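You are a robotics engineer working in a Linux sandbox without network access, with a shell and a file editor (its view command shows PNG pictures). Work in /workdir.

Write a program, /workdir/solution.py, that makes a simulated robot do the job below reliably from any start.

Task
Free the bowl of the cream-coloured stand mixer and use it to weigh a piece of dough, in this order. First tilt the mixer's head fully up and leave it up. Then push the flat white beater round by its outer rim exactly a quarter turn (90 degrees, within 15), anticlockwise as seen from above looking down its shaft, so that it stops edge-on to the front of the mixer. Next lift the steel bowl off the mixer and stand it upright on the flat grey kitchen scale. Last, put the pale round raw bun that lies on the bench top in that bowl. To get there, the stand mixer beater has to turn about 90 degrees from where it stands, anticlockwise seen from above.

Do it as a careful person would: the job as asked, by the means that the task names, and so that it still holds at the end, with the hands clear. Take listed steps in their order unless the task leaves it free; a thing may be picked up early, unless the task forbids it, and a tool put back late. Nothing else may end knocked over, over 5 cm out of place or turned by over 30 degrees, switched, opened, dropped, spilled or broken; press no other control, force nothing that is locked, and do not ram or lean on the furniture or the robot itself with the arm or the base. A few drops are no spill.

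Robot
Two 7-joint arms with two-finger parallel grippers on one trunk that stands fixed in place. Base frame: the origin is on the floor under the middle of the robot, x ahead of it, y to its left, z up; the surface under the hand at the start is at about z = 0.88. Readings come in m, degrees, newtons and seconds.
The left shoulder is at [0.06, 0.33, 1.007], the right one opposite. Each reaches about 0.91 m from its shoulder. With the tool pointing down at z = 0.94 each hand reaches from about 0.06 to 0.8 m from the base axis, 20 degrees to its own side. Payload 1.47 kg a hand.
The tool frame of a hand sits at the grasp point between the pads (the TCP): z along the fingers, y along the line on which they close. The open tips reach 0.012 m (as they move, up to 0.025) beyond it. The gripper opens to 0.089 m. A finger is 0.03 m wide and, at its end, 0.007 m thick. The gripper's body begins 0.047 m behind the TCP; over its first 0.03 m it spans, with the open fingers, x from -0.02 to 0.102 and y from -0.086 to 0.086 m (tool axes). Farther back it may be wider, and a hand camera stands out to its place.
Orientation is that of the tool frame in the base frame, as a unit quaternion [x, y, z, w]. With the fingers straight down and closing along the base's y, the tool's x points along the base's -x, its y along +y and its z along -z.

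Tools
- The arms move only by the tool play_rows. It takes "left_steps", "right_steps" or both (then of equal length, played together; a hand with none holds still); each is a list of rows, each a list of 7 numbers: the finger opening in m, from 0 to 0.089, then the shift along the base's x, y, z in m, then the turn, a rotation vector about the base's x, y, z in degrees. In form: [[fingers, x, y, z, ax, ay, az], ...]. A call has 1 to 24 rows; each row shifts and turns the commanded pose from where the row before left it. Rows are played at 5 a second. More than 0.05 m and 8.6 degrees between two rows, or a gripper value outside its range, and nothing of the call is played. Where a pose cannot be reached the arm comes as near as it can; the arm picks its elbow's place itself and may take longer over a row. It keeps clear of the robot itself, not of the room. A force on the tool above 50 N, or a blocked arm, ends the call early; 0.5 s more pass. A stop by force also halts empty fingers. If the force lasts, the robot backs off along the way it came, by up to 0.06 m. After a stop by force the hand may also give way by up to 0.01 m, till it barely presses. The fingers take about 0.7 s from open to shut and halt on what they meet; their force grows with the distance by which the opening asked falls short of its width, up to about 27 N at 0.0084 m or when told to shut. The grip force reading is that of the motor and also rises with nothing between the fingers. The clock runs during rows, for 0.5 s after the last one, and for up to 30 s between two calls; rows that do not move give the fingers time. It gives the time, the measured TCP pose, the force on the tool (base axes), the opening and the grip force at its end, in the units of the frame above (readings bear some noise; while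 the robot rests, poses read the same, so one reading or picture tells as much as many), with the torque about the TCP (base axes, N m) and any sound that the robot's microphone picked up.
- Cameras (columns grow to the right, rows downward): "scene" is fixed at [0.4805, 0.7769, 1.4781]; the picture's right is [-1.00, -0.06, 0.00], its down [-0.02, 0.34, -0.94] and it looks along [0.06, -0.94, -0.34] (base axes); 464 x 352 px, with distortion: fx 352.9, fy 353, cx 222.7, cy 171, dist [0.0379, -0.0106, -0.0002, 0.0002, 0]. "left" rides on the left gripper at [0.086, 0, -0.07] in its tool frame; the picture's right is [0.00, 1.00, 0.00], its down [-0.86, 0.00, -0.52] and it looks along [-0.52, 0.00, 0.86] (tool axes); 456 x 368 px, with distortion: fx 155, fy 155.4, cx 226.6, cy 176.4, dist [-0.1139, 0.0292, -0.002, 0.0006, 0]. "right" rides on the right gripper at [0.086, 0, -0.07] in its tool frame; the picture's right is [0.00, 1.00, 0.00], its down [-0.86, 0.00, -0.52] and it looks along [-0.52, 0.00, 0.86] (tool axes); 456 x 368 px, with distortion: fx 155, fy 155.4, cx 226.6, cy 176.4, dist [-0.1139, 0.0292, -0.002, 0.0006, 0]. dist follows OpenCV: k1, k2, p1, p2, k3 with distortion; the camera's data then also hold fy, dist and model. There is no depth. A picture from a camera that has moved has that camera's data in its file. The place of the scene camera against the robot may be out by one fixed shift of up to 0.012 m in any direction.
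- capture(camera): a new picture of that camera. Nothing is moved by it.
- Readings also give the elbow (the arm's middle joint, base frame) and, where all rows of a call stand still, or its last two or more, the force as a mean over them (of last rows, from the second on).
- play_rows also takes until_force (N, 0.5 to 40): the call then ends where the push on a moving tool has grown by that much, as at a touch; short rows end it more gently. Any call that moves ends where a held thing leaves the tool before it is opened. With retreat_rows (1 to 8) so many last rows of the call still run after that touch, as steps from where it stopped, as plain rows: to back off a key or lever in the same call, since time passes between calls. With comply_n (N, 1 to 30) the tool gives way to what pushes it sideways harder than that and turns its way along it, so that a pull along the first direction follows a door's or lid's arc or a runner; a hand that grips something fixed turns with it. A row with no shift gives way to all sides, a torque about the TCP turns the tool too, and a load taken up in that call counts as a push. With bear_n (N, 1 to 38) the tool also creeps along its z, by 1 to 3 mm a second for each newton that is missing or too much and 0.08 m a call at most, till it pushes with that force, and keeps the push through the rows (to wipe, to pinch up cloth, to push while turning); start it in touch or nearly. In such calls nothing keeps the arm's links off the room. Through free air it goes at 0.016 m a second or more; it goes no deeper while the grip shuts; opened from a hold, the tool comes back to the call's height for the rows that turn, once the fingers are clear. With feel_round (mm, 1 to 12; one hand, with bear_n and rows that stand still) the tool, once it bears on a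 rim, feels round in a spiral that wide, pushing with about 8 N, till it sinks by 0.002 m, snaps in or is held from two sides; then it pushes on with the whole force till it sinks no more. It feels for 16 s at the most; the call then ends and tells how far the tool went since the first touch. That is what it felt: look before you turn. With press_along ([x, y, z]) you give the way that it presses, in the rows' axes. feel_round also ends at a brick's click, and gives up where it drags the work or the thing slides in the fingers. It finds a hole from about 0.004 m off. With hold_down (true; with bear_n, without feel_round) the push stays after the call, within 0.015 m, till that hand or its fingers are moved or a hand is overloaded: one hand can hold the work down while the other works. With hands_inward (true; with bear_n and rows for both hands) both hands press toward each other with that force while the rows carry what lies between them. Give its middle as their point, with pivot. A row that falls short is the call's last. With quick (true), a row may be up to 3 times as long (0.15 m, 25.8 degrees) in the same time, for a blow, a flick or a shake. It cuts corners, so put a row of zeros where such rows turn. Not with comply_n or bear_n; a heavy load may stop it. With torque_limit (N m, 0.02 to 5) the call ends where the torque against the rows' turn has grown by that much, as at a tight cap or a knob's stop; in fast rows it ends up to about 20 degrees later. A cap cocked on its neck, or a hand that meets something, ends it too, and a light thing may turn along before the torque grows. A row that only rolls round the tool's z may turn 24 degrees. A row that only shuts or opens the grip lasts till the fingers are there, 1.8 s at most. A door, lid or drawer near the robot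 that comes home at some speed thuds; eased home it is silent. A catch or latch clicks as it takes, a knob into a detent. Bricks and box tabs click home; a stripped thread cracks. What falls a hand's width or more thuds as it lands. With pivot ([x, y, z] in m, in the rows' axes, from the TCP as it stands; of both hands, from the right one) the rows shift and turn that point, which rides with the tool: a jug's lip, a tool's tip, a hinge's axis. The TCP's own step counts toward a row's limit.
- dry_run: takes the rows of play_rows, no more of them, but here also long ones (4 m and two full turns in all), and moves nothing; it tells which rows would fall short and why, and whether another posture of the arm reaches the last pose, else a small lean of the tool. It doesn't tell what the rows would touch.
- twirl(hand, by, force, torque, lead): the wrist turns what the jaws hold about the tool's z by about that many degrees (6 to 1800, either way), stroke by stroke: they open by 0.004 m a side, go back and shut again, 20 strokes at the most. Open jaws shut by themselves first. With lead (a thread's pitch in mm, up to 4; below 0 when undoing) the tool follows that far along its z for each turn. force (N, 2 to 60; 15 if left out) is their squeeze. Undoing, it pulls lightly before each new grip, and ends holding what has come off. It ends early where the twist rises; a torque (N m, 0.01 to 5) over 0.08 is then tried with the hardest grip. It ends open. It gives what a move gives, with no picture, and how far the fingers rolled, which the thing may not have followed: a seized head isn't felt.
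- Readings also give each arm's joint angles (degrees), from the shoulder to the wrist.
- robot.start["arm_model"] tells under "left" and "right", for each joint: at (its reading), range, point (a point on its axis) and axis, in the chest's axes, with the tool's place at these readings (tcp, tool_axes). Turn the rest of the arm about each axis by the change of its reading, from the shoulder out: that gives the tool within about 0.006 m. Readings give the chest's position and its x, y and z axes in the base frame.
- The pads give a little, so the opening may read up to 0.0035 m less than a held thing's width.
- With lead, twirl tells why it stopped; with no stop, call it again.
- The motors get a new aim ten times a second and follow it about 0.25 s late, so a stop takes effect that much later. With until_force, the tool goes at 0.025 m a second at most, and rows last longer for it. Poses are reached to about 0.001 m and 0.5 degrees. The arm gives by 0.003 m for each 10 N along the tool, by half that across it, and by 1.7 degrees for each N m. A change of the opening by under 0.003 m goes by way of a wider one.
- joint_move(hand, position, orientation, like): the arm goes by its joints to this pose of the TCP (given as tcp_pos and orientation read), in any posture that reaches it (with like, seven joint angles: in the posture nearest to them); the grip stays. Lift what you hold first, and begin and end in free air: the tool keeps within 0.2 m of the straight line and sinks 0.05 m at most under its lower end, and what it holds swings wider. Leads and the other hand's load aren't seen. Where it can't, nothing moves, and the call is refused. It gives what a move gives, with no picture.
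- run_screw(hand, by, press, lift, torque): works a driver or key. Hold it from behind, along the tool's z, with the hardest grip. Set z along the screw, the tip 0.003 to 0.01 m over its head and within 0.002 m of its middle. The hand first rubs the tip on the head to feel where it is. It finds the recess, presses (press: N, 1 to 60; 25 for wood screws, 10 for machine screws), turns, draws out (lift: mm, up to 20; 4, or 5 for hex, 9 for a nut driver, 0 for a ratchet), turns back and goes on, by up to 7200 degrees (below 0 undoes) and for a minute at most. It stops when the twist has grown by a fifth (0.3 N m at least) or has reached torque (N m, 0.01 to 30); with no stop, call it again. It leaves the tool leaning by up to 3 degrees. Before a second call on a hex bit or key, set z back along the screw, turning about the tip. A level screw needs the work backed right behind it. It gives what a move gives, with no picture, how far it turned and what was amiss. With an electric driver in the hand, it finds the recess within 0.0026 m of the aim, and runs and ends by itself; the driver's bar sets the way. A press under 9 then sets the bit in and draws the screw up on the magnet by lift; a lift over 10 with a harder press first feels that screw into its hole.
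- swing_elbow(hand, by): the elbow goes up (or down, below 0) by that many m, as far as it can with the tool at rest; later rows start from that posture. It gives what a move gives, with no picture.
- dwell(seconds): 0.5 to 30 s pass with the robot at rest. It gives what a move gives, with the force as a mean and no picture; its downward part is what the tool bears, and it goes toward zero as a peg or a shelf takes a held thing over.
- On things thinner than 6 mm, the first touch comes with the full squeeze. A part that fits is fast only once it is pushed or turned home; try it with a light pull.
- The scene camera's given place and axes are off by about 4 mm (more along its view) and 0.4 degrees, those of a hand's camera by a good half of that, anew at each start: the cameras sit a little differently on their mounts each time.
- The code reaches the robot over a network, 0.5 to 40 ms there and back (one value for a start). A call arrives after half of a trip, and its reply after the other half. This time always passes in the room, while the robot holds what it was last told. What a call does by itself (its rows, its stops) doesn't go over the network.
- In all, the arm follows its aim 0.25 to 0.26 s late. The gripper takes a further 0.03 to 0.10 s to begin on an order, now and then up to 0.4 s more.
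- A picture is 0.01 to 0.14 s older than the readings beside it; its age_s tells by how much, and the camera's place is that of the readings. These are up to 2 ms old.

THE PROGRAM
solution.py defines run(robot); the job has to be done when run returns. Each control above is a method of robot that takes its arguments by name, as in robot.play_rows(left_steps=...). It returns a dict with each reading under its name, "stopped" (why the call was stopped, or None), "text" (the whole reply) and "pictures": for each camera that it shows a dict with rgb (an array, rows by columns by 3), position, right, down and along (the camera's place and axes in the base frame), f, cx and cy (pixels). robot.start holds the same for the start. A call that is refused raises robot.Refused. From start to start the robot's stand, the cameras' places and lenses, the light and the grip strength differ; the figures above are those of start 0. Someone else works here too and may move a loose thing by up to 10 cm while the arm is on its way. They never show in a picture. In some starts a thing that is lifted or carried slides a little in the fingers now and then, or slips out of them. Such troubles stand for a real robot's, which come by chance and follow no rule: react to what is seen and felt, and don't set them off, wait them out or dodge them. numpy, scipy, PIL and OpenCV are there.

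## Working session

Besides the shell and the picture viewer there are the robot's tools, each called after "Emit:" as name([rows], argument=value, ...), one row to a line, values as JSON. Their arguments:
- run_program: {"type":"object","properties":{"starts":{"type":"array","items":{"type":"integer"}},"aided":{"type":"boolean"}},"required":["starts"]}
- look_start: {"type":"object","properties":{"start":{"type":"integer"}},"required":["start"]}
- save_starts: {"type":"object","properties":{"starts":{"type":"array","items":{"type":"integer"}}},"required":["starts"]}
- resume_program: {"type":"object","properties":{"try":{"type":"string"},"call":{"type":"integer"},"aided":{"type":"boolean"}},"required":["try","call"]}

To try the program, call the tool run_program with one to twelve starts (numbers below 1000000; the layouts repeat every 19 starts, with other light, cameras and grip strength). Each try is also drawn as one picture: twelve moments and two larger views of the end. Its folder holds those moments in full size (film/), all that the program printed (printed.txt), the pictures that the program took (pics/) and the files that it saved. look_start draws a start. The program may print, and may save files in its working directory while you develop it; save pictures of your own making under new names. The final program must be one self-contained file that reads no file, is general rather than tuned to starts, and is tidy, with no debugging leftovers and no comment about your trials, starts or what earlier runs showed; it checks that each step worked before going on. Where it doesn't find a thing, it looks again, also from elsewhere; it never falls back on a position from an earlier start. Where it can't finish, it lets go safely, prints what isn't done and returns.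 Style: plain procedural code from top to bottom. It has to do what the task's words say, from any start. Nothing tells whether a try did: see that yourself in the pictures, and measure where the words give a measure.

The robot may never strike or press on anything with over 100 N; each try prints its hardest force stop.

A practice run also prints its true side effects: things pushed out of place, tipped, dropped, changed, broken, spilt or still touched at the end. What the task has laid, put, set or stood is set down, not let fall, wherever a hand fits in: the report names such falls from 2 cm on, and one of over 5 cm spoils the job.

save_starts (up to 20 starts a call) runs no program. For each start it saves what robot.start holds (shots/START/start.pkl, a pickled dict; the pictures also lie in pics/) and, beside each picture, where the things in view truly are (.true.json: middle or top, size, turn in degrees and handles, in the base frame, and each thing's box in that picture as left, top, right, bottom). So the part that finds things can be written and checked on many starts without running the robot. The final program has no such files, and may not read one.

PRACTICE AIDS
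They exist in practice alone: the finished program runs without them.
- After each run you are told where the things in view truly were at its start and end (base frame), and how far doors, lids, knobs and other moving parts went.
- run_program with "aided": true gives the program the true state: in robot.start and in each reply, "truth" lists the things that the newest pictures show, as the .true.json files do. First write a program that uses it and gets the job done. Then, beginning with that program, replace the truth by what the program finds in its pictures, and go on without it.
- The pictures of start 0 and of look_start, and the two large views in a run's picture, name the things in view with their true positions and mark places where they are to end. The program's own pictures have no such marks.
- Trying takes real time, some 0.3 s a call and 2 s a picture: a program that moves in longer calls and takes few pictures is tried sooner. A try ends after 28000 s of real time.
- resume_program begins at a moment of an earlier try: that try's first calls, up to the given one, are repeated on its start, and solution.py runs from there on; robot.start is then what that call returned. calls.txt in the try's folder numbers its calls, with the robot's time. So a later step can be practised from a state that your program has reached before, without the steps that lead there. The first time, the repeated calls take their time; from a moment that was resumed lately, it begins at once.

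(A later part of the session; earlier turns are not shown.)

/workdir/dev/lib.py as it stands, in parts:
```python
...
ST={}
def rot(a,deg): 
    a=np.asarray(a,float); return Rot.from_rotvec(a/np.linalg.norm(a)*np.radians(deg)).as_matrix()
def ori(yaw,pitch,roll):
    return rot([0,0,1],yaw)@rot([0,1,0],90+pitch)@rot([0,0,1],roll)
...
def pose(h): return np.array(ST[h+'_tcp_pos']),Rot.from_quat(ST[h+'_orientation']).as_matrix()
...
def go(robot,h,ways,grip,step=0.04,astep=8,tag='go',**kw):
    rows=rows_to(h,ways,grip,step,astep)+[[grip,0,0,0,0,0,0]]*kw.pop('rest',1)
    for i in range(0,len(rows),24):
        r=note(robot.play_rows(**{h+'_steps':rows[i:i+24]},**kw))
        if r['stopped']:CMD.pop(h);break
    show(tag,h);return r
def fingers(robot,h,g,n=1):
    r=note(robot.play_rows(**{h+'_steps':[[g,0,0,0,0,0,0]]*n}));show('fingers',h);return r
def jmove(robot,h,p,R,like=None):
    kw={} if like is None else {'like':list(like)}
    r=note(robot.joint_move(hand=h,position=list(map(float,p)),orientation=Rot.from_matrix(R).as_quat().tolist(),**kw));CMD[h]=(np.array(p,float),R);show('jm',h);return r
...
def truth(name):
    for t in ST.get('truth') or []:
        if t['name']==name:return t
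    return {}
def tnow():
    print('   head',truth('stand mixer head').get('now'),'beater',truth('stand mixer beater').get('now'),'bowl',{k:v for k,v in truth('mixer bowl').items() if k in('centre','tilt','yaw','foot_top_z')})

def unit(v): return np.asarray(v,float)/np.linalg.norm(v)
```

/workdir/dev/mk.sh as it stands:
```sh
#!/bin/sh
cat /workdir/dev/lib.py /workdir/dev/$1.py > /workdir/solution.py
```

View /workdir/m.png

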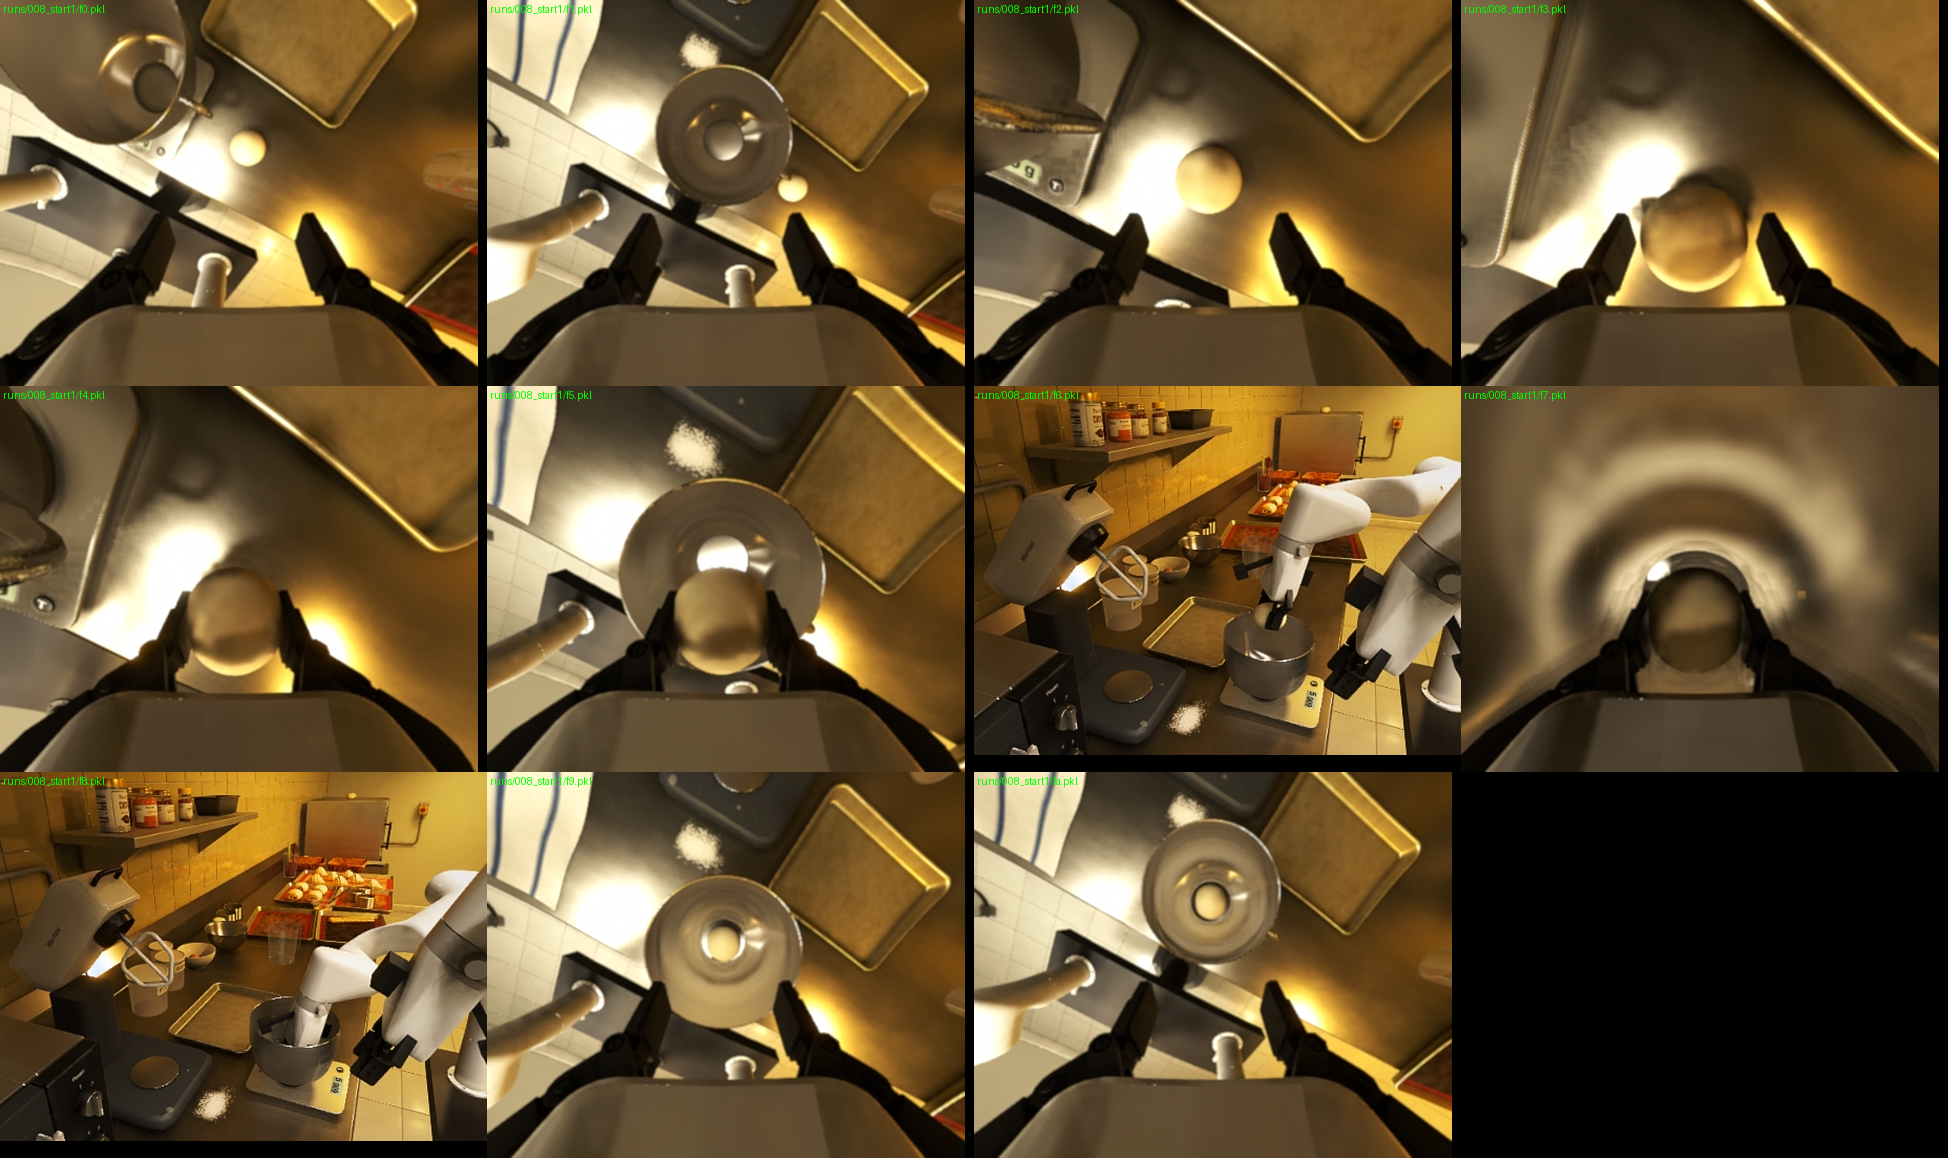

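```bash
cd /workdir; cat >> dev/lib.py <<'E'
DATA=[];LAST={}
def watch(tag):
    for t in ST.get('truth') or []:
        c=t.get('centre') or t.get('top')
        n=t['name']+('' if 'centre' in t else ' top')
        if t['name'] in('stand mixer head','stand mixer beater') or c is None: continue
        if n in LAST and np.linalg.norm(np.array(c)-LAST[n]['c'])>.004: print('      MOVED',tag,ST['time'],n,LAST[n]['c'],'->',c,t.get('yaw'),t.get('tilt'))
        if n not in LAST or np.linalg.norm(np.array(c)-LAST[n]['c'])>.004: LAST[n]=dict(t,c=c)
        LAST[n].update(t)
_show=show
def show(tag,h):
    p,R=pose(h)
    print(tag,'t',ST['time'],'p',p.round(3),'F',ST[h+'_ft_force'],'T',ST[h+'_torque'],'op',ST[h+'_opening'],ST[h+'_gripper_force'],'q',np.round(ST[h+'_joint angles']).astype(int).tolist(),ST['stopped'] or '',{k:v for k,v in ST.items() if k in EXTRA})
    watch(tag)
EXTRA=set()
def note(r):
    for k in EXTRA: ST.pop(k,None)
    EXTRA.clear()
    for k in r:
        if k not in BASE and 'allow a turn' not in k: EXTRA.add(k)
    ST.update({k:v for k,v in r.items() if k!='pictures'}); return r
BASE={'stopped','text','time','chest position','chest axes','truth','pictures','arm_model','left','right','scene'}|{h+k for h in('left','right') for k in('_tcp_pos','_orientation','_ft_force','_torque','_opening','_gripper_force','_joint angles','_elbow')}
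def snap(robot,cam,name):
    r=note(robot.capture(camera=cam));watch(name)
    DATA.append((name,r['pictures'][cam],r.get('truth'),{h:pose(h) for h in('left','right')}))
    pickle.dump(DATA,open('data.pk','wb'));return r['pictures'][cam]
def from_cam(c,R): return np.array(c)-R@[.086,0,-.07]
E
cat > dev/a1.py <<'E'
def run(robot):
    note(robot.start);watch('start')
    for c in('left','right','scene'):DATA.append(('start_'+c,robot.start['pictures'][c],robot.start['truth'],None))
    L='left';Rr='right'
    try: jmove(robot,L,[.42,.26,1.28],ori(0,25,0),[85,-55,-30,130,-80,80,-105])
    except robot.Refused as e:
        print('REFUSED',e);go(robot,L,[([.42,.26,1.28],ori(0,25,0))],.089)
    snap(robot,L,'m0')
    go(robot,L,[([.44,.16,1.18],ori(0,25,0))],.089);snap(robot,L,'m1')
    H=truth('stand mixer head');piv=np.array(H['pivot']);h=np.array(H['handles'][0])
    R=ori(0,0,0);go(robot,L,[(from_cam(h+[-.17,0,-.05],R),R)],.089);snap(robot,L,'h0')
    R=ori(0,20,0);go(robot,L,[(from_cam(h+[-.17,0,.05],R),R)],.089);snap(robot,L,'h1')
    R=ori(0,5,-90);go(robot,L,[(h-.08*R[:,2],R)],.04);snap(robot,L,'h2')
    H=truth('stand mixer head');piv=np.array(H['pivot']);h=np.array(H['handles'][0])
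    def A(th):
        R=ori(0,5-th*0.3,-90);return piv+rot([0,1,0],th)@(h-piv)-0.013*R[:,2],R
    go(robot,L,[A(0)],.04,step=.02,until_force=8);fingers(robot,L,0)
    go(robot,L,[A(t) for t in np.arange(2,47,2)],0,rest=0,tag='arc');tnow()
    go(robot,L,[A(t) for t in np.arange(46.3,53,.3)],0,rest=0,until_force=5,tag='top');tnow()
    print(note(robot.dwell(seconds=.5))['left_ft_force'])
    fingers(robot,L,0.02,2);tnow()
    p,R=pose(L);go(robot,L,[(p-0.06*R[:,2],R)],.02,step=.02);tnow()
    Rh=rot([0,1,0],50);o=piv+Rh@(np.array([-.205,0,-.044]));a=Rh@[0,0,1];f=Rh@[-1,0,0];l=np.array([0,1.,0])
    tip=o-.124*a
    R0=ori(0,15,0);v0=(from_cam(tip+[-.16,.03,.08],R0),R0)
    R1=ori(0,0,0);v1=(from_cam(tip+[-.16,0,-.07],R1),R1)
    go(robot,L,[(p+[-.16,0,-.02],R)],.02)
    jmove(robot,L,*v0,[110,-50,-65,115,-110,55,-95]);fingers(robot,L,.089);snap(robot,L,'b0')
    go(robot,L,[v1],.089);snap(robot,L,'b1')
    u=ori(-6,-15,0)[:,2]
    def P(phi):
        c,s=np.cos(np.radians(phi)),np.sin(np.radians(phi))
        w=c*l+s*f;n=-s*l+c*f;m=unit(n-(n@u)*u)
        C=o-.088*a+.052*w
        y=-m;R=np.c_[np.cross(y,u),y,u]
        return C-m*.0115-u*.005,R
    p,R=P(-25)
    go(robot,L,[(p-.09*u+[0,0,.01],R)],0)
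    go(robot,L,[(p,R)],0,step=.015,until_force=5)
    go(robot,L,[P(t) for t in np.linspace(-20,82,22)],0,step=.01,rest=2,tag='push');tnow()
    p,R=P(82)
    go(robot,L,[(p+[0,.015,0],R),(p+[-.1,.015,0],R)],0,step=.02);tnow()
    go(robot,L,[v1],.089);snap(robot,L,'b2')
    go(robot,L,[v0],.089);snap(robot,L,'b3');tnow()
    c=np.array([h[0]+.096,h[1],1.071])
    R=ori(0,50,0)
    jmove(robot,L,from_cam(c+[-.22,0,.17],R),R,[105,-50,-55,105,-75,75,-125]);snap(robot,L,'w0')
    R=ori(0,65,0);go(robot,L,[(from_cam(c+[-.19,.1,.12],R),R)],.089);snap(robot,L,'w1')
    go(robot,Rr,[([.42,-.1,1.2],ori(0,90,0))],.089);snap(robot,Rr,'s0')
    go(robot,Rr,[([.42,-.24,1.17],ori(0,90,0))],.089);snap(robot,Rr,'s1')
    B=truth('mixer bowl');c=np.array(B['centre'])+[0,.018,0];c[2]=1.071
    g=c+[0,.096,-.025]
    go(robot,L,[(g+[-.015,0,.06],R)],.03);snap(robot,L,'w2')
    go(robot,L,[(g,R)],.03,step=.015,until_force=5)
    fingers(robot,L,0);fingers(robot,L,0,2);tnow()
    go(robot,L,[(g+[0,0,.03],R)],0,step=.005,rest=3,tag='lift');tnow()
    snap(robot,Rr,'s2')
    go(robot,L,[(g+[-.15,0,.03],R)],0,step=.015,rest=3,tag='out');tnow()
    snap(robot,Rr,'s3')
    def pan():
        t=truth('kitchen scale pan')
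        return np.array(t['top']) if t else np.array(truth('kitchen scale')['centre'])+[.018,0,.009]
    t=pan()+[0,.096,.151-.025]
    go(robot,L,[(t+[0,0,.035],R)],0,step=.015,rest=3,tag='over');tnow()
    snap(robot,Rr,'s4')
    t=pan()+[0,.096,.151-.025]
    go(robot,L,[(t+[0,0,.03],R)],0,step=.015,rest=3,tag='over2');tnow()
    go(robot,L,[(t+[0,0,-.01],R)],0,step=.002,rest=0,until_force=6,tag='down');tnow()
    fingers(robot,L,.03,3);tnow()
    p=pose(L)[0]
    go(robot,L,[(p+[-.02,0,.08],R),([.35,.33,1.23],R)],.03,step=.025);tnow()
    snap(robot,Rr,'s5');snap(robot,L,'s6')
    bc=np.array([t[0],t[1]-.096,1.049])
    R=ori(0,90,0);go(robot,Rr,[(from_cam(bc+[-.07,-.03,.24],R),R)],.089);snap(robot,Rr,'s7')
    b=np.array(truth('raw bun').get('centre') or LAST['raw bun']['c'])
    R=ori(-20,95,0)
    go(robot,Rr,[([b[0],b[1]-.02,1.13],R)],.089);snap(robot,Rr,'u0')
    b=np.array(truth('raw bun')['centre'])
    go(robot,Rr,[(b+[0,0,.08],R)],.089,step=.025);snap(robot,Rr,'u1')
    b=np.array(truth('raw bun')['centre'])
    go(robot,Rr,[(b+[0,0,.06],R),(b+[0,0,.002],R)],.089,step=.015,until_force=5);snap(robot,Rr,'u2')
    fingers(robot,Rr,.054,3)
    go(robot,Rr,[(b+[0,0,.03],R)],.054,step=.015,rest=3,tag='blift');snap(robot,Rr,'u3')
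    go(robot,Rr,[([b[0],b[1],1.1],R)],.054,step=.025,rest=3,tag='bup')
    R=ori(-35,95,0)
    go(robot,Rr,[([bc[0],bc[1],1.1],R)],.054,step=.025,rest=3,tag='bover');snap(robot,Rr,'u4')
    R=ori(-35,105,0)
    go(robot,Rr,[([bc[0],bc[1],1.02],R),([bc[0],bc[1],.934],R)],.054,step=.01,rest=3,until_force=3,tag='bdown');snap(robot,Rr,'u5');tnow()
    fingers(robot,Rr,.077,3)
    go(robot,Rr,[([bc[0],bc[1],1.02],R),([bc[0],bc[1],1.1],ori(-35,95,0))],.077,step=.015)
    R=ori(0,90,0);go(robot,Rr,[(from_cam(bc+[-.05,-.02,.2],R),R)],.089);snap(robot,Rr,'u6');tnow()
E
dev/mk.sh a1
```

```text
(no output)
```

Emit:
run_program(starts=[0,8], aided=true)

```text
start 0: the program ran to its end; ended at 122 s after 77 calls; force stops 0; side effects: none; picture: runs/009_start0/film.png
truly, at the start (base frame, m): stand mixer head middle [0.831, 0.14, 1.166], turned to -0.0 degrees (shut 0.0, open 50.0); stand mixer beater middle [0.75, 0.14, 1.011], turned to 0.0 degrees (shut 0.0, open 180.0); mixer bowl middle [0.75, 0.122, 0.996], turned -90.0 degrees; kitchen scale pan top [0.458, 0.01, 0.898], turned -90.0 degrees; raw bun middle [0.45, -0.2, 0.904]; microwave power dial middle [0.695, 0.392, 1.074], turned to 180.0 degrees (shut 0.0, open 180.0); tea towel middle [0.511, 0.51, 0.881], its own corners [[0.327, 0.649, 0.881], [0.325, 0.386, 0.881], [0.687, 0.377, 0.881], [0.69, 0.64, 0.881]], 100% lying open; kitchen scale tare button middle [0.354, -0.045, 0.899], slid to -0.0 (shut 0.0, open 0.002); kitchen cleaner bottle trigger middle [0.366, 0.758, 1.105], turned to -0.0 degrees (shut 0.0, open 20.0)
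truly, at the end (base frame, m): stand mixer head middle [0.916, 0.14, 1.242], turned to 50.0 degrees (shut 0.0, open 50.0); stand mixer beater middle [0.746, 0.14, 1.204], turned to -55.0 degrees (shut 0.0, open 180.0); mixer bowl middle [0.462, -0.01, 0.973], turned -89.0 degrees; raw bun middle [0.453, 0.009, 0.928]; mixer bowl top [0.461, 0.009, 0.904], turned -89.0 degrees; kitchen scale middle [0.44, 0.01, 0.889], turned -90.0 degrees; kitchen scale tare button middle [0.354, -0.045, 0.899], slid to -0.0 (shut 0.0, open 0.002); microwave power dial middle [0.695, 0.392, 1.074], turned to 180.0 degrees (shut 0.0, open 180.0); small baking tray middle [0.695, -0.18, 0.893], turned -92.0 degrees; tea towel middle [0.511, 0.51, 0.881], its own corners [[0.327, 0.649, 0.881], [0.325, 0.386, 0.881], [0.687, 0.377, 0.881], [0.69, 0.64, 0.881]], 100% lying open; microwave timer dial middle [0.695, 0.392, 0.977], turned to 0.0 degrees (shut 0.0, open 300.0)
truly, parts that move: stand mixer head turns from 0 (shut) to 50 (open) degrees: -0 at the start, -0 to 50 on the way, 50 at the end; stand mixer beater turns from 0 (shut) to 180 (open) degrees: 0 at the start, -55 to 0 on the way, -55 at the end; microwave power dial turns from 0 (shut) to 180 (open) degrees: 180 at the start, 180 to 180 on the way, 180 at the end; kitchen scale tare button slides from 0 (shut) to 2 (open) mm: -0 at the start, -0 to -0 on the way, -0 at the end; kitchen cleaner bottle trigger turns from 0 (shut) to 20 (open) degrees: -0 at the start, -0 to -0 on the way, -0 at the end; microwave timer dial turns from 0 (shut) to 300 (open) degrees: 0 at the start, 0 to 0 on the way, 0 at the end; stand mixer speed dial turns from 0 (shut) to 120 (open) degrees: 0 at the start, 0 to 0 on the way, 0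 at the end; microwave door turns from 0 (shut) to 100 (open) degrees: 0 at the start, 0 to 0 on the way, 0 at the end
 q [63, -14, -41, 100, -6, 94, -138]  {}
go t 96.0 p [ 0.448 -0.2    0.985] F [-0.2, 0.3, 0.2] T [-0.03, 0.02, 0.02] op 0.0887 0.2 q [61, -12, -41, 123, -5, 70, -138]  {}
go t 99.8 p [ 0.448 -0.201  0.907] F [-0.2, -0.3, 1.1] T [-0.01, 0.02, 0.0] op 0.0887 0.0 q [61, -6, -43, 132, -1, 57, -142]  {}
fingers t 101.3 p [ 0.448 -0.201  0.907] F [0.7, 0.4, 1.1] T [0.01, 0.01, 0.01] op 0.0551 3.0 q [61, -6, -43, 131, -1, 57, -142]  {'left_mean force': [-0.14, 0.16, 0.11], 'right_mean force': [0.08, 0.35, 1.15]}
blift t 102.9 p [ 0.449 -0.202  0.935] F [0.3, -0.1, -0.5] T [-0.04, 0.01, 0.02] op 0.0548 1.8 q [64, -9, -45, 129, -4, 62, -139]  {'left_mean force': [0.25, -0.07, -0.12], 'right_mean force': [-0.05, 0.2, -0.48]}
      MOVED blift 102.9 raw bun [0.45, -0.2, 0.904] -> [0.45, -0.202, 0.93] None None
bup t 105.4 p [ 0.447 -0.201  1.1  ] F [0.5, -0.4, -0.7] T [0.02, -0.01, 0.01] op 0.0542 1.4 q [62, -13, -40, 105, -5, 89, -136]  {'left_mean force': [-0.02, -0.24, 0.25], 'right_mean force': [-0.25, 0.09, -0.1]}
      MOVED bup 105.4 raw bun [0.45, -0.202, 0.93] -> [0.448, -0.201, 1.094] None None
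bover t 108.3 p [0.456 0.01  1.101] F [0.0, 0.1, 0.0] T [0.0, -0.02, 0.01] op 0.0542 1.2 q [69, 13, -36, 81, 12, 90, -112]  {'left_mean force': [-0.06, 0.18, 0.21], 'right_mean force': [0.1, -0.06, -0.38]}
      MOVED bover 108.3 raw bun [0.448, -0.201, 1.094] -> [0.458, 0.009, 1.095] None None
bdown t 116.1 p [0.456 0.009 0.934] F [-0.5, 0.2, 0.7] T [-0.05, -0.02, 0.01] op 0.0542 1.6 q [65, 18, -34, 103, 25, 70, -124]  {'left_mean force': [-0.09, -0.04, -0.13], 'right_mean force': [-0.41, 0.21, 0.48]}
      MOVED bdown 116.1 raw bun [0.458, 0.009, 1.095] -> [0.457, 0.009, 0.929] None None
   head 50.0 beater -55.0 bowl {'centre': [0.463, -0.009, 0.973], 'yaw': -89.0, 'tilt': 0, 'foot_top_z': [0.898, 1.048]}
fingers t 117.4 p [0.456 0.009 0.934] F [0.4, 0.0, -0.1] T [0.0, 0.0, 0.0] op 0.0766 0.1 q [65, 18, -34, 102, 25, 71, -124]  {'left_mean force': [0.15, 0.05, -0.23], 'right_mean force': [0.39, 0.25, 0.18]}
      MOVED fingers 117.4 raw bun [0.457, 0.009, 0.929] -> [0.453, 0.009, 0.928] None None
go t 120.5 p [0.457 0.01  1.101] F [0.4, -0.1, 0.6] T [0.01, 0.01, 0.05] op 0.0766 0.1 q [66, 13, -32, 81, 11, 90, -111]  {}
go t 122.3 p [ 0.492 -0.011  1.179] F [0.5, 0.4, -0.6] T [0.0, 0.01, -0.02] op 0.0883 0.1 q [58, 22, -33, 55, 12, 105, -150]  {}
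   head 50.0 beater -55.0 bowl {'centre': [0.462, -0.01, 0.973], 'yaw': -89.0, 'tilt': 0, 'foot_top_z': [0.898, 1.048]}

start 8: the program ran to its end; ended at 126 s after 77 calls; force stops 0; side effects: none; picture: runs/009_start8/film.png
truly, at the start (base frame, m): stand mixer head middle [0.831, 0.19, 1.166], turned to -0.0 degrees (shut 0.0, open 50.0); stand mixer beater middle [0.75, 0.19, 1.011], turned to 0.0 degrees (shut 0.0, open 180.0); mixer bowl middle [0.75, 0.172, 0.996], turned -90.0 degrees; kitchen scale pan top [0.458, 0.06, 0.898], turned -90.0 degrees; raw bun middle [0.45, -0.15, 0.904]; microwave power dial middle [0.695, 0.442, 1.074], turned to 180.0 degrees (shut 0.0, open 180.0); kitchen scale middle [0.44, 0.06, 0.889], turned -90.0 degrees
truly, at the end (base frame, m): stand mixer head middle [0.916, 0.19, 1.242], turned to 50.0 degrees (shut 0.0, open 50.0); stand mixer beater middle [0.746, 0.19, 1.204], turned to -53.9 degrees (shut 0.0, open 180.0); mixer bowl middle [0.462, 0.042, 0.973], turned -88.0 degrees; raw bun middle [0.454, 0.06, 0.928]; mixer bowl top [0.461, 0.06, 0.904], turned -88.0 degrees; kitchen scale middle [0.44, 0.06, 0.889], turned -90.0 degrees; kitchen scale tare button middle [0.354, 0.005, 0.899], slid to -0.0 (shut 0.0, open 0.002); small baking tray middle [0.695, -0.13, 0.893], turned -92.0 degrees; microwave power dial middle [0.695, 0.442, 1.074], turned to 180.0 degrees (shut 0.0, open 180.0); microwave timer dial middle [0.695, 0.442, 0.977], turned to 0.0 degrees (shut 0.0, open 300.0); tea towel middle [0.511, 0.56, 0.881], its own corners [[0.327, 0.699, 0.881], [0.325, 0.436, 0.881], [0.687, 0.427, 0.881], [0.69, 0.69, 0.881]], 100% lying open
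truly, parts that move: stand mixer head turns from 0 (shut) to 50 (open) degrees: -0 at the start, -0 to 50 on the way, 50 at the end; stand mixer beater turns from 0 (shut) to 180 (open) degrees: 0 at the start, -53.9 to 0 on the way, -53.9 at the end; microwave power dial turns from 0 (shut) to 180 (open) degrees: 180 at the start, 180 to 180 on the way, 180 at the end; microwave timer dial turns from 0 (shut) to 300 (open) degrees: 0 at the start, 0 to 0 on the way, 0 at the end; kitchen scale tare button slides from 0 (shut) to 2 (open) mm: -0 at the start, -0 to -0 on the way, -0 at the end; stand mixer speed dial turns from 0 (shut) to 120 (open) degrees: 0 at the start, 0 to 0 on the way, 0 at the end; microwave door turns from 0 (shut) to 100 (open) degrees: 0 at the start, 0 to 0 on the way, 0 at the end; top steel cabinet drawer slides from 0 (shut) to 475 (open) mm: 0 at the start, 0 to 0 on the way, 0 at the end
resync
go t 98.1 p [ 0.448 -0.169  1.128] F [-0.8, 0.1, -0.1] T [-0.02, 0.01, 0.03] op 0.0887 0.0 q [56, -8, -32, 98, -1, 93, -136]  {}
go t 100.0 p [ 0.448 -0.152  0.985] F [-0.2, -1.1, 0.7] T [0.02, 0.03, 0.0] op 0.0887 0.0 q [58, -7, -34, 120, 0, 70, -135]  {}
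go t 103.9 p [ 0.448 -0.152  0.907] F [-0.9, -0.2, 0.8] T [-0.01, 0.03, -0.02] op 0.0887 0.1 q [58, -1, -34, 128, 3, 57, -138]  {}
fingers t 105.4 p [ 0.448 -0.152  0.907] F [0.5, 0.6, 1.8] T [-0.01, -0.01, -0.02] op 0.055 2.8 q [58, -2, -34, 128, 3, 57, -138]  {'left_mean force': [0.18, 0.02, 0.03], 'right_mean force': [0.01, 0.28, 1.06]}
blift t 106.9 p [ 0.45  -0.152  0.934] F [0.3, -0.3, 0.0] T [-0.02, 0.0, 0.0] op 0.0548 2.1 q [57, -4, -34, 125, 2, 61, -137]  {'left_mean force': [-0.11, 0.0, -0.35], 'right_mean force': [-0.09, -0.1, -0.46]}
      MOVED blift 106.9 raw bun [0.45, -0.15, 0.904] -> [0.45, -0.152, 0.929] None None
bup t 109.5 p [ 0.448 -0.152  1.102] F [0.8, 0.1, -0.4] T [0.01, -0.01, -0.02] op 0.0548 1.5 q [56, -8, -30, 101, 0, 89, -134]  {'left_mean force': [-0.1, 0.19, -0.13], 'right_mean force': [-0.28, 0.03, -0.09]}
      MOVED bup 109.5 raw bun [0.45, -0.152, 0.929] -> [0.449, -0.152, 1.097] None None
bover t 112.4 p [0.457 0.059 1.1  ] F [-0.4, 0.8, -0.6] T [0.01, -0.02, 0.03] op 0.0548 1.2 q [63, 20, -28, 71, 14, 92, -108]  {'left_mean force': [0.3, 0.06, -0.19], 'right_mean force': [-0.01, -0.05, -0.32]}
      MOVED bover 112.4 raw bun [0.449, -0.152, 1.097] -> [0.458, 0.058, 1.095] None None
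bdown t 120.2 p [0.457 0.059 0.934] F [-0.3, -0.2, -0.2] T [0.03, 0.0, -0.01] op 0.0548 1.2 q [60, 23, -26, 94, 25, 72, -119]  {'left_mean force': [0.0, -0.36, -0.08], 'right_mean force': [-0.16, 0.07, 0.73]}
      MOVED bdown 120.2 raw bun [0.458, 0.058, 1.095] -> [0.457, 0.059, 0.929] None None
   head 50.0 beater -53.9 bowl {'centre': [0.462, 0.042, 0.973], 'yaw': -88.0, 'tilt': 0, 'foot_top_z': [0.898, 1.048]}
fingers t 121.5 p [0.457 0.059 0.935] F [0.3, 0.7, 1.0] T [-0.04, -0.01, 0.01] op 0.0764 0.1 q [60, 23, -26, 94, 25, 72, -119]  {'left_mean force': [0.1, 0.28, -0.07], 'right_mean force': [0.26, 0.51, 0.29]}
go t 124.6 p [0.457 0.057 1.101] F [0.2, -0.7, 0.1] T [0.01, 0.0, 0.04] op 0.0769 0.1 q [63, 20, -28, 71, 14, 93, -108]  {}
go t 126.3 p [0.493 0.038 1.179] F [-0.8, -0.5, 0.2] T [-0.02, 0.0, 0.04] op 0.0887 0.0 q [49, 34, -22, 34, 13, 113, -144]  {}
   head 50.0 beater -53.9 bowl {'centre': [0.462, 0.042, 0.973], 'yaw': -88.0, 'tilt': 0, 'foot_top_z': [0.898, 1.048]}
```

```bash
cd /workdir; d=$(ls -d runs/* | tail -1); echo $d; cut -c1-220 $d/printed.txt
```

```text
runs/009_start8
jm t 4.9 p [0.42 0.26 1.28] F [0.3, 0.8, 0.2] T [-0.04, 0.0, -0.02] op 0.0892 0.0 q [-17, -38, 16, 107, -169, -44, -1]  {}
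go t 6.4 p [0.442 0.162 1.18 ] F [-0.2, -0.1, 0.0] T [-0.03, 0.02, -0.01] op 0.0892 0.0 q [-35, -48, 39, 121, -150, -34, -2]  {}
go t 7.9 p [0.554 0.191 1.206] F [-0.1, -0.1, 0.5] T [0.01, 0.0, -0.01] op 0.0892 0.0 q [-30, -35, 40, 129, -152, 10, -5]  {}
go t 9.2 p [0.579 0.191 1.274] F [0.3, 0.0, 0.4] T [-0.01, 0.01, 0.03] op 0.0892 0.0 q [-66, -28, 59, 90, -147, -34, -9]  {}
go t 12.3 p [0.575 0.189 1.175] F [0.5, -0.6, 0.0] T [-0.01, -0.04, 0.0] op 0.0398 0.1 q [-2, -23, 17, 131, -134, 18, 54]  {}
go t 15.8 p [0.64  0.19  1.169] F [-0.5, -0.1, 0.7] T [0.01, 0.01, 0.01] op 0.0398 0.0 q [-2, -9, 16, 120, -139, 20, 54]  {}
fingers t 17.3 p [0.64  0.19  1.169] F [-0.2, 0.4, 1.7] T [-0.11, -0.07, -0.23] op 0.0109 22.3 q [-2, -9, 16, 120, -139, 21, 54]  {'left_mean force': [-0.01, -0.1, 0.58], 'right_mean force': [0.04, 0.08, 0.13]}
arc t 22.4 p [0.772 0.19  1.362] F [-3.1, 2.1, -3.7] T [0.68, 0.15, -0.23] op 0.0109 22.4 q [-2, 16, 14, 73, -124, 12, 28]  {}
      MOVED arc 22.4 stand mixer speed dial [0.905, 0.117, 1.168] -> [0.959, 0.117, 1.187] None None
   head 44.9 beater 0.0 bowl {'centre': [0.75, 0.172, 0.996], 'yaw': -90.0, 'tilt': 0, 'foot_top_z': [0.92, 1.071]}
top t 26.5 p [0.796 0.19  1.376] F [2.6, 1.0, -4.0] T [0.5, 0.13, 0.01] op 0.0109 21.7 q [-1, 22, 14, 64, -121, 12, 23] stopped in row 18 (left hand): the force on the tool changed by as much as was asked; the commanded 
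      MOVED top 26.5 stand mixer speed dial [0.959, 0.117, 1.187] -> [0.966, 0.117, 1.186] None None
   head 50.0 beater 0.0 bowl {'centre': [0.75, 0.172, 0.996], 'yaw': -90.0, 'tilt': 0, 'foot_top_z': [0.92, 1.071]}
[2.0, 1.9, -4.0]
fingers t 29.0 p [0.796 0.19  1.376] F [-0.4, 0.1, 0.8] T [-0.01, -0.03, -0.01] op 0.0204 0.1 q [-1, 22, 14, 64, -122, 12, 24]  {'left_mean force': [0.03, 0.3, -0.58], 'right_mean force': [-0.14, 0.09, -0.07]}
   head 50.0 beater 0.0 bowl {'centre': [0.75, 0.172, 0.996], 'yaw': -90.0, 'tilt': 0, 'foot_top_z': [0.92, 1.071]}
go t 30.3 p [0.735 0.19  1.366] F [0.8, 0.0, 0.1] T [0.02, 0.04, 0.0] op 0.0204 0.0 q [-3, 8, 15, 83, -133, 16, 39]  {}
   head 50.0 beater 0.0 bowl {'centre': [0.75, 0.172, 0.996], 'yaw': -90.0, 'tilt': 0, 'foot_top_z': [0.92, 1.071]}
go t 31.6 p [0.634 0.191 1.358] F [0.1, -0.1, -0.2] T [0.01, -0.02, 0.04] op 0.0204 0.1 q [-3, -13, 15, 105, -135, 17, 47]  {}
jm t 35.4 p [0.625 0.22  1.306] F [-0.7, 0.2, -0.5] T [0.02, 0.0, -0.02] op 0.0204 0.0 q [97, -45, -54, 112, -100, 52, -111]  {}
fingers t 36.9 p [0.625 0.22  1.306] F [-0.8, 0.8, 0.5] T [-0.01, 0.01, -0.01] op 0.0886 0.0 q [97, -45, -54, 112, -100, 52, -111]  {'left_mean force': [-0.02, 0.1, 0.0], 'right_mean force': [-0.01, -0.13, 0.12]}
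go t 38.5 p [0.605 0.19  1.176] F [0.0, 1.1, 0.8] T [0.0, -0.05, 0.01] op 0.0886 0.1 q [94, -45, -61, 136, -140, 56, -72]  {}
go t 42.7 p [0.641 0.234 1.147] F [0.2, -0.5, -0.5] T [-0.01, -0.01, -0.01] op 0.0 16.0 q [58, -12, -46, 135, -176, 50, 87]  {'left hand out of reach, approached as far as the arm can': 'row 14 (row 14: joint 5 at its en
resync
go t 47.3 p [0.698 0.235 1.151] F [0.5, 0.8, -0.4] T [0.01, -0.01, -0.01] op 0.0 16.3 q [-88, -19, 93, 123, -175, 48, 123] stopped in row 5 (left hand): the force on the tool changed by as much as was asked; the commande
push t 50.7 p [0.719 0.238 1.174] F [-0.7, 0.7, -0.5] T [-0.01, 0.0, -0.02] op 0.0 16.2 q [-94, -45, 89, 116, -175, 44, 123]  {'left_mean force': [0.17, 0.0, 0.27], 'right_mean force': [-0.07, -0.27, -0.05]}
   head 50.0 beater -53.9 bowl {'centre': [0.75, 0.172, 0.996], 'yaw': -90.0, 'tilt': 0, 'foot_top_z': [0.92, 1.071]}
resync
go t 54.6 p [0.587 0.224 1.221] F [0.1, -0.8, 0.1] T [0.0, 0.0, -0.01] op 0.0 16.3 q [-36, -32, 44, 135, -176, 36, 24]  {}
   head 50.0 beater -53.9 bowl {'centre': [0.75, 0.172, 0.996], 'yaw': -90.0, 'tilt': 0, 'foot_top_z': [0.92, 1.071]}
go t 55.9 p [0.605 0.189 1.176] F [-0.8, 1.1, 0.0] T [0.05, 0.0, 0.0] op 0.0884 0.0 q [-47, -30, 57, 124, -158, 15, 3]  {}
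go t 57.4 p [0.624 0.218 1.306] F [0.2, -0.3, 0.4] T [0.01, -0.01, -0.02] op 0.0884 0.1 q [-80, -23, 70, 82, -146, -31, -12]  {}
   head 50.0 beater -53.9 bowl {'centre': [0.75, 0.172, 0.996], 'yaw': -90.0, 'tilt': 0, 'foot_top_z': [0.92, 1.071]}
jm t 62.1 p [0.641 0.19  1.242] F [-0.2, -0.6, -0.3] T [-0.03, 0.0, -0.01] op 0.0884 0.0 q [123, -37, -71, 86, -65, 76, -134]  {}
go t 63.6 p [0.667 0.291 1.164] F [0.4, -0.2, -0.1] T [0.01, 0.03, -0.02] op 0.0884 0.0 q [123, -46, -78, 81, -60, 84, -146]  {}
go t 65.8 p [ 0.42  -0.098  1.2  ] F [-0.8, 0.5, 0.3] T [-0.04, 0.01, 0.0] op 0.0887 0.0 q [67, -5, -31, 83, -3, 102, -145]  {}
go t 67.3 p [ 0.42  -0.241  1.17 ] F [-0.2, 0.5, 0.7] T [0.0, -0.02, -0.01] op 0.0887 0.0 q [63, -23, -36, 101, -13, 98, -153]  {}
go t 68.6 p [0.736 0.286 1.106] F [1.0, 0.4, -0.2] T [-0.03, -0.02, 0.0] op 0.0304 0.1 q [137, -51, -90, 72, -66, 80, -148]  {}
go t 71.8 p [0.75  0.285 1.046] F [-0.4, -0.5, 0.0] T [-0.03, -0.02, -0.01] op 0.0304 0.0 q [136, -55, -94, 77, -69, 74, -145]  {}
fingers t 72.7 p [0.75  0.285 1.046] F [-0.8, 0.6, 0.8] T [0.03, 0.03, 0.0] op 0.0067 22.0 q [136, -55, -94, 77, -69, 74, -145]  {'left_mean force': [0.04, 0.38, -0.27], 'right_mean force': [-0.08, 0.09, 0.06]}
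      MOVED fingers 72.7 mixer bowl [0.75, 0.172, 0.996] -> [0.754, 0.171, 0.996] -88.0 0
fingers t 73.6 p [0.75  0.285 1.046] F [0.0, 1.3, -0.2] T [0.03, -0.03, -0.04] op 0.0067 22.0 q [136, -55, -94, 77, -69, 74, -145]  {'left_mean force': [-0.43, 0.14, -0.11], 'right_mean force': [0.17, 0.37, -0.31]}
   head 50.0 beater -53.9 bowl {'centre': [0.754, 0.171, 0.996], 'yaw': -88.0, 'tilt': 0, 'foot_top_z': [0.92, 1.071]}
lift t 76.1 p [0.75  0.287 1.076] F [0.4, -0.1, -5.7] T [0.58, -0.04, -0.05] op 0.0086 21.8 q [138, -54, -93, 72, -68, 77, -148]  {'left_mean force': [0.11, -0.18, -5.8], 'right_mean force': [0.04, -0.26, -0.02]}
      MOVED lift 76.1 mixer bowl [0.754, 0.171, 0.996] -> [0.748, 0.176, 1.015] -91.0 5
   head 50.0 beater -53.9 bowl {'centre': [0.748, 0.176, 1.015], 'yaw': -91.0, 'tilt': 5, 'foot_top_z': [0.928, 1.101]}
out t 79.5 p [0.6   0.285 1.075] F [-0.1, 0.2, -6.8] T [0.59, -0.01, 0.0] op 0.0092 22.0 q [104, -51, -69, 110, -64, 74, -136]  {'left_mean force': [0.21, 0.0, -6.11], 'right_mean force': [0.11, -0.06, 0.07]}
      MOVED out 79.5 mixer bowl [0.748, 0.176, 1.015] -> [0.598, 0.175, 1.013] -91.0 6
   head 50.0 beater -53.9 bowl {'centre': [0.598, 0.175, 1.013], 'yaw': -91.0, 'tilt': 6, 'foot_top_z': [0.925, 1.101]}
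over t 83.2 p [0.459 0.156 1.06 ] F [-0.2, -0.2, -6.3] T [0.57, 0.0, 0.03] op 0.0092 22.5 q [100, -48, -50, 129, -58, 76, -113]  {'left_mean force': [-0.1, 0.2, -5.78], 'right_mean force': [-0.05, 0.14, -0.27]}
      MOVED over 83.2 mixer bowl [0.598, 0.175, 1.013] -> [0.457, 0.047, 0.996] -91.0 7
      MOVED over 83.2 mixer bowl top [0.598, 0.201, 0.946] -> [0.456, 0.073, 0.93] -91.0 None
   head 50.0 beater -53.9 bowl {'centre': [0.457, 0.047, 0.996], 'yaw': -91.0, 'tilt': 7, 'foot_top_z': [0.907, 1.086]}
over2 t 84.5 p [0.459 0.156 1.055] F [0.8, 0.3, -5.4] T [0.53, 0.0, 0.04] op 0.0092 21.7 q [100, -48, -51, 130, -58, 75, -113]  {'left_mean force': [0.28, -0.15, -6.16], 'right_mean force': [0.05, 0.03, 0.1]}
      MOVED over2 84.5 mixer bowl [0.457, 0.047, 0.996] -> [0.456, 0.047, 0.992] -91.0 7
      MOVED over2 84.5 mixer bowl top [0.456, 0.073, 0.93] -> [0.456, 0.073, 0.925] -91.0 None
   head 50.0 beater -53.9 bowl {'centre': [0.456, 0.047, 0.992], 'yaw': -91.0, 'tilt': 7, 'foot_top_z': [0.903, 1.081]}
down t 88.7 p [0.458 0.157 1.024] F [-0.9, 0.5, -3.0] T [0.29, -0.04, -0.02] op 0.0069 21.7 q [99, -48, -53, 134, -61, 71, -111] stopped in row 19 (left hand): the force on the tool changed by as much as was asked; the c
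      MOVED down 88.7 mixer bowl [0.456, 0.047, 0.992] -> [0.462, 0.042, 0.973] -88.0 0
      MOVED down 88.7 mixer bowl top [0.456, 0.073, 0.925] -> [0.461, 0.06, 0.904] -88.0 None
   head 50.0 beater -53.9 bowl {'centre': [0.462, 0.042, 0.973], 'yaw': -88.0, 'tilt': 0, 'foot_top_z': [0.898, 1.049]}
fingers t 90.2 p [0.458 0.157 1.024] F [0.4, 0.3, 0.1] T [0.02, 0.01, 0.02] op 0.0294 0.2 q [99, -48, -53, 134, -61, 71, -111]  {'left_mean force': [-0.08, -0.18, -0.59], 'right_mean force': [0.33, -0.07, 0.03]}
   head 50.0 beater -53.9 bowl {'centre': [0.462, 0.042, 0.973], 'yaw': -88.0, 'tilt': 0, 'foot_top_z': [0.898, 1.048]}
go t 93.8 p [0.35 0.33 1.23] F [-0.5, 0.3, -0.7] T [-0.03, 0.01, 0.0] op 0.0294 0.0 q [84, -65, -22, 115, -47, 111, -131]  {}
   head 50.0 beater -53.9 bowl {'centre': [0.462, 0.042, 0.973], 'yaw': -88.0, 'tilt': 0, 'foot_top_z': [0.898, 1.048]}
go t 96.0 p [0.473 0.016 1.215] F [-0.8, 0.2, 0.6] T [0.0, 0.01, 0.0] op 0.0887 0.1 q [47, 37, -28, 21, 20, 124, -145]  {'right hand out of reach, approached as far as the arm can': 'row 7 (row 7: the arm is stretched; s
resync
go t 98.1 p [ 0.448 -0.169  1.128] F [-0.8, 0.1, -0.1] T [-0.02, 0.01, 0.03] op 0.0887 0.0 q [56, -8, -32, 98, -1, 93, -136]  {}
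go t 100.0 p [ 0.448 -0.152  0.985] F [-0.2, -1.1, 0.7] T [0.02, 0.03, 0.0] op 0.0887 0.0 q [58, -7, -34, 120, 0, 70, -135]  {}
go t 103.9 p [ 0.448 -0.152  0.907] F [-0.9, -0.2, 0.8] T [-0.01, 0.03, -0.02] op 0.0887 0.1 q [58, -1, -34, 128, 3, 57, -138]  {}
fingers t 105.4 p [ 0.448 -0.152  0.907] F [0.5, 0.6, 1.8] T [-0.01, -0.01, -0.02] op 0.055 2.8 q [58, -2, -34, 128, 3, 57, -138]  {'left_mean force': [0.18, 0.02, 0.03], 'right_mean force': [0.01, 0.28, 1.06]}
blift t 106.9 p [ 0.45  -0.152  0.934] F [0.3, -0.3, 0.0] T [-0.02, 0.0, 0.0] op 0.0548 2.1 q [57, -4, -34, 125, 2, 61, -137]  {'left_mean force': [-0.11, 0.0, -0.35], 'right_mean force': [-0.09, -0.1, -0.46]}
      MOVED blift 106.9 raw bun [0.45, -0.15, 0.904] -> [0.45, -0.152, 0.929] None None
bup t 109.5 p [ 0.448 -0.152  1.102] F [0.8, 0.1, -0.4] T [0.01, -0.01, -0.02] op 0.0548 1.5 q [56, -8, -30, 101, 0, 89, -134]  {'left_mean force': [-0.1, 0.19, -0.13], 'right_mean force': [-0.28, 0.03, -0.09]}
      MOVED bup 109.5 raw bun [0.45, -0.152, 0.929] -> [0.449, -0.152, 1.097] None None
bover t 112.4 p [0.457 0.059 1.1  ] F [-0.4, 0.8, -0.6] T [0.01, -0.02, 0.03] op 0.0548 1.2 q [63, 20, -28, 71, 14, 92, -108]  {'left_mean force': [0.3, 0.06, -0.19], 'right_mean force': [-0.01, -0.05, -0.32]}
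      MOVED bover 112.4 raw bun [0.449, -0.152, 1.097] -> [0.458, 0.058, 1.095] None None
bdown t 120.2 p [0.457 0.059 0.934] F [-0.3, -0.2, -0.2] T [0.03, 0.0, -0.01] op 0.0548 1.2 q [60, 23, -26, 94, 25, 72, -119]  {'left_mean force': [0.0, -0.36, -0.08], 'right_mean force': [-0.16, 0.07, 0.73]}
      MOVED bdown 120.2 raw bun [0.458, 0.058, 1.095] -> [0.457, 0.059, 0.929] None None
   head 50.0 beater -53.9 bowl {'centre': [0.462, 0.042, 0.973], 'yaw': -88.0, 'tilt': 0, 'foot_top_z': [0.898, 1.048]}
fingers t 121.5 p [0.457 0.059 0.935] F [0.3, 0.7, 1.0] T [-0.04, -0.01, 0.01] op 0.0764 0.1 q [60, 23, -26, 94, 25, 72, -119]  {'left_mean force': [0.1, 0.28, -0.07], 'right_mean force': [0.26, 0.51, 0.29]}
go t 124.6 p [0.457 0.057 1.101] F [0.2, -0.7, 0.1] T [0.01, 0.0, 0.04] op 0.0769 0.1 q [63, 20, -28, 71, 14, 93, -108]  {}
go t 126.3 p [0.493 0.038 1.179] F [-0.8, -0.5, 0.2] T [-0.02, 0.0, 0.04] op 0.0887 0.0 q [49, 34, -22, 34, 13, 113, -144]  {}
   head 50.0 beater -53.9 bowl {'centre': [0.462, 0.042, 0.973], 'yaw': -88.0, 'tilt': 0, 'foot_top_z': [0.898, 1.048]}
```

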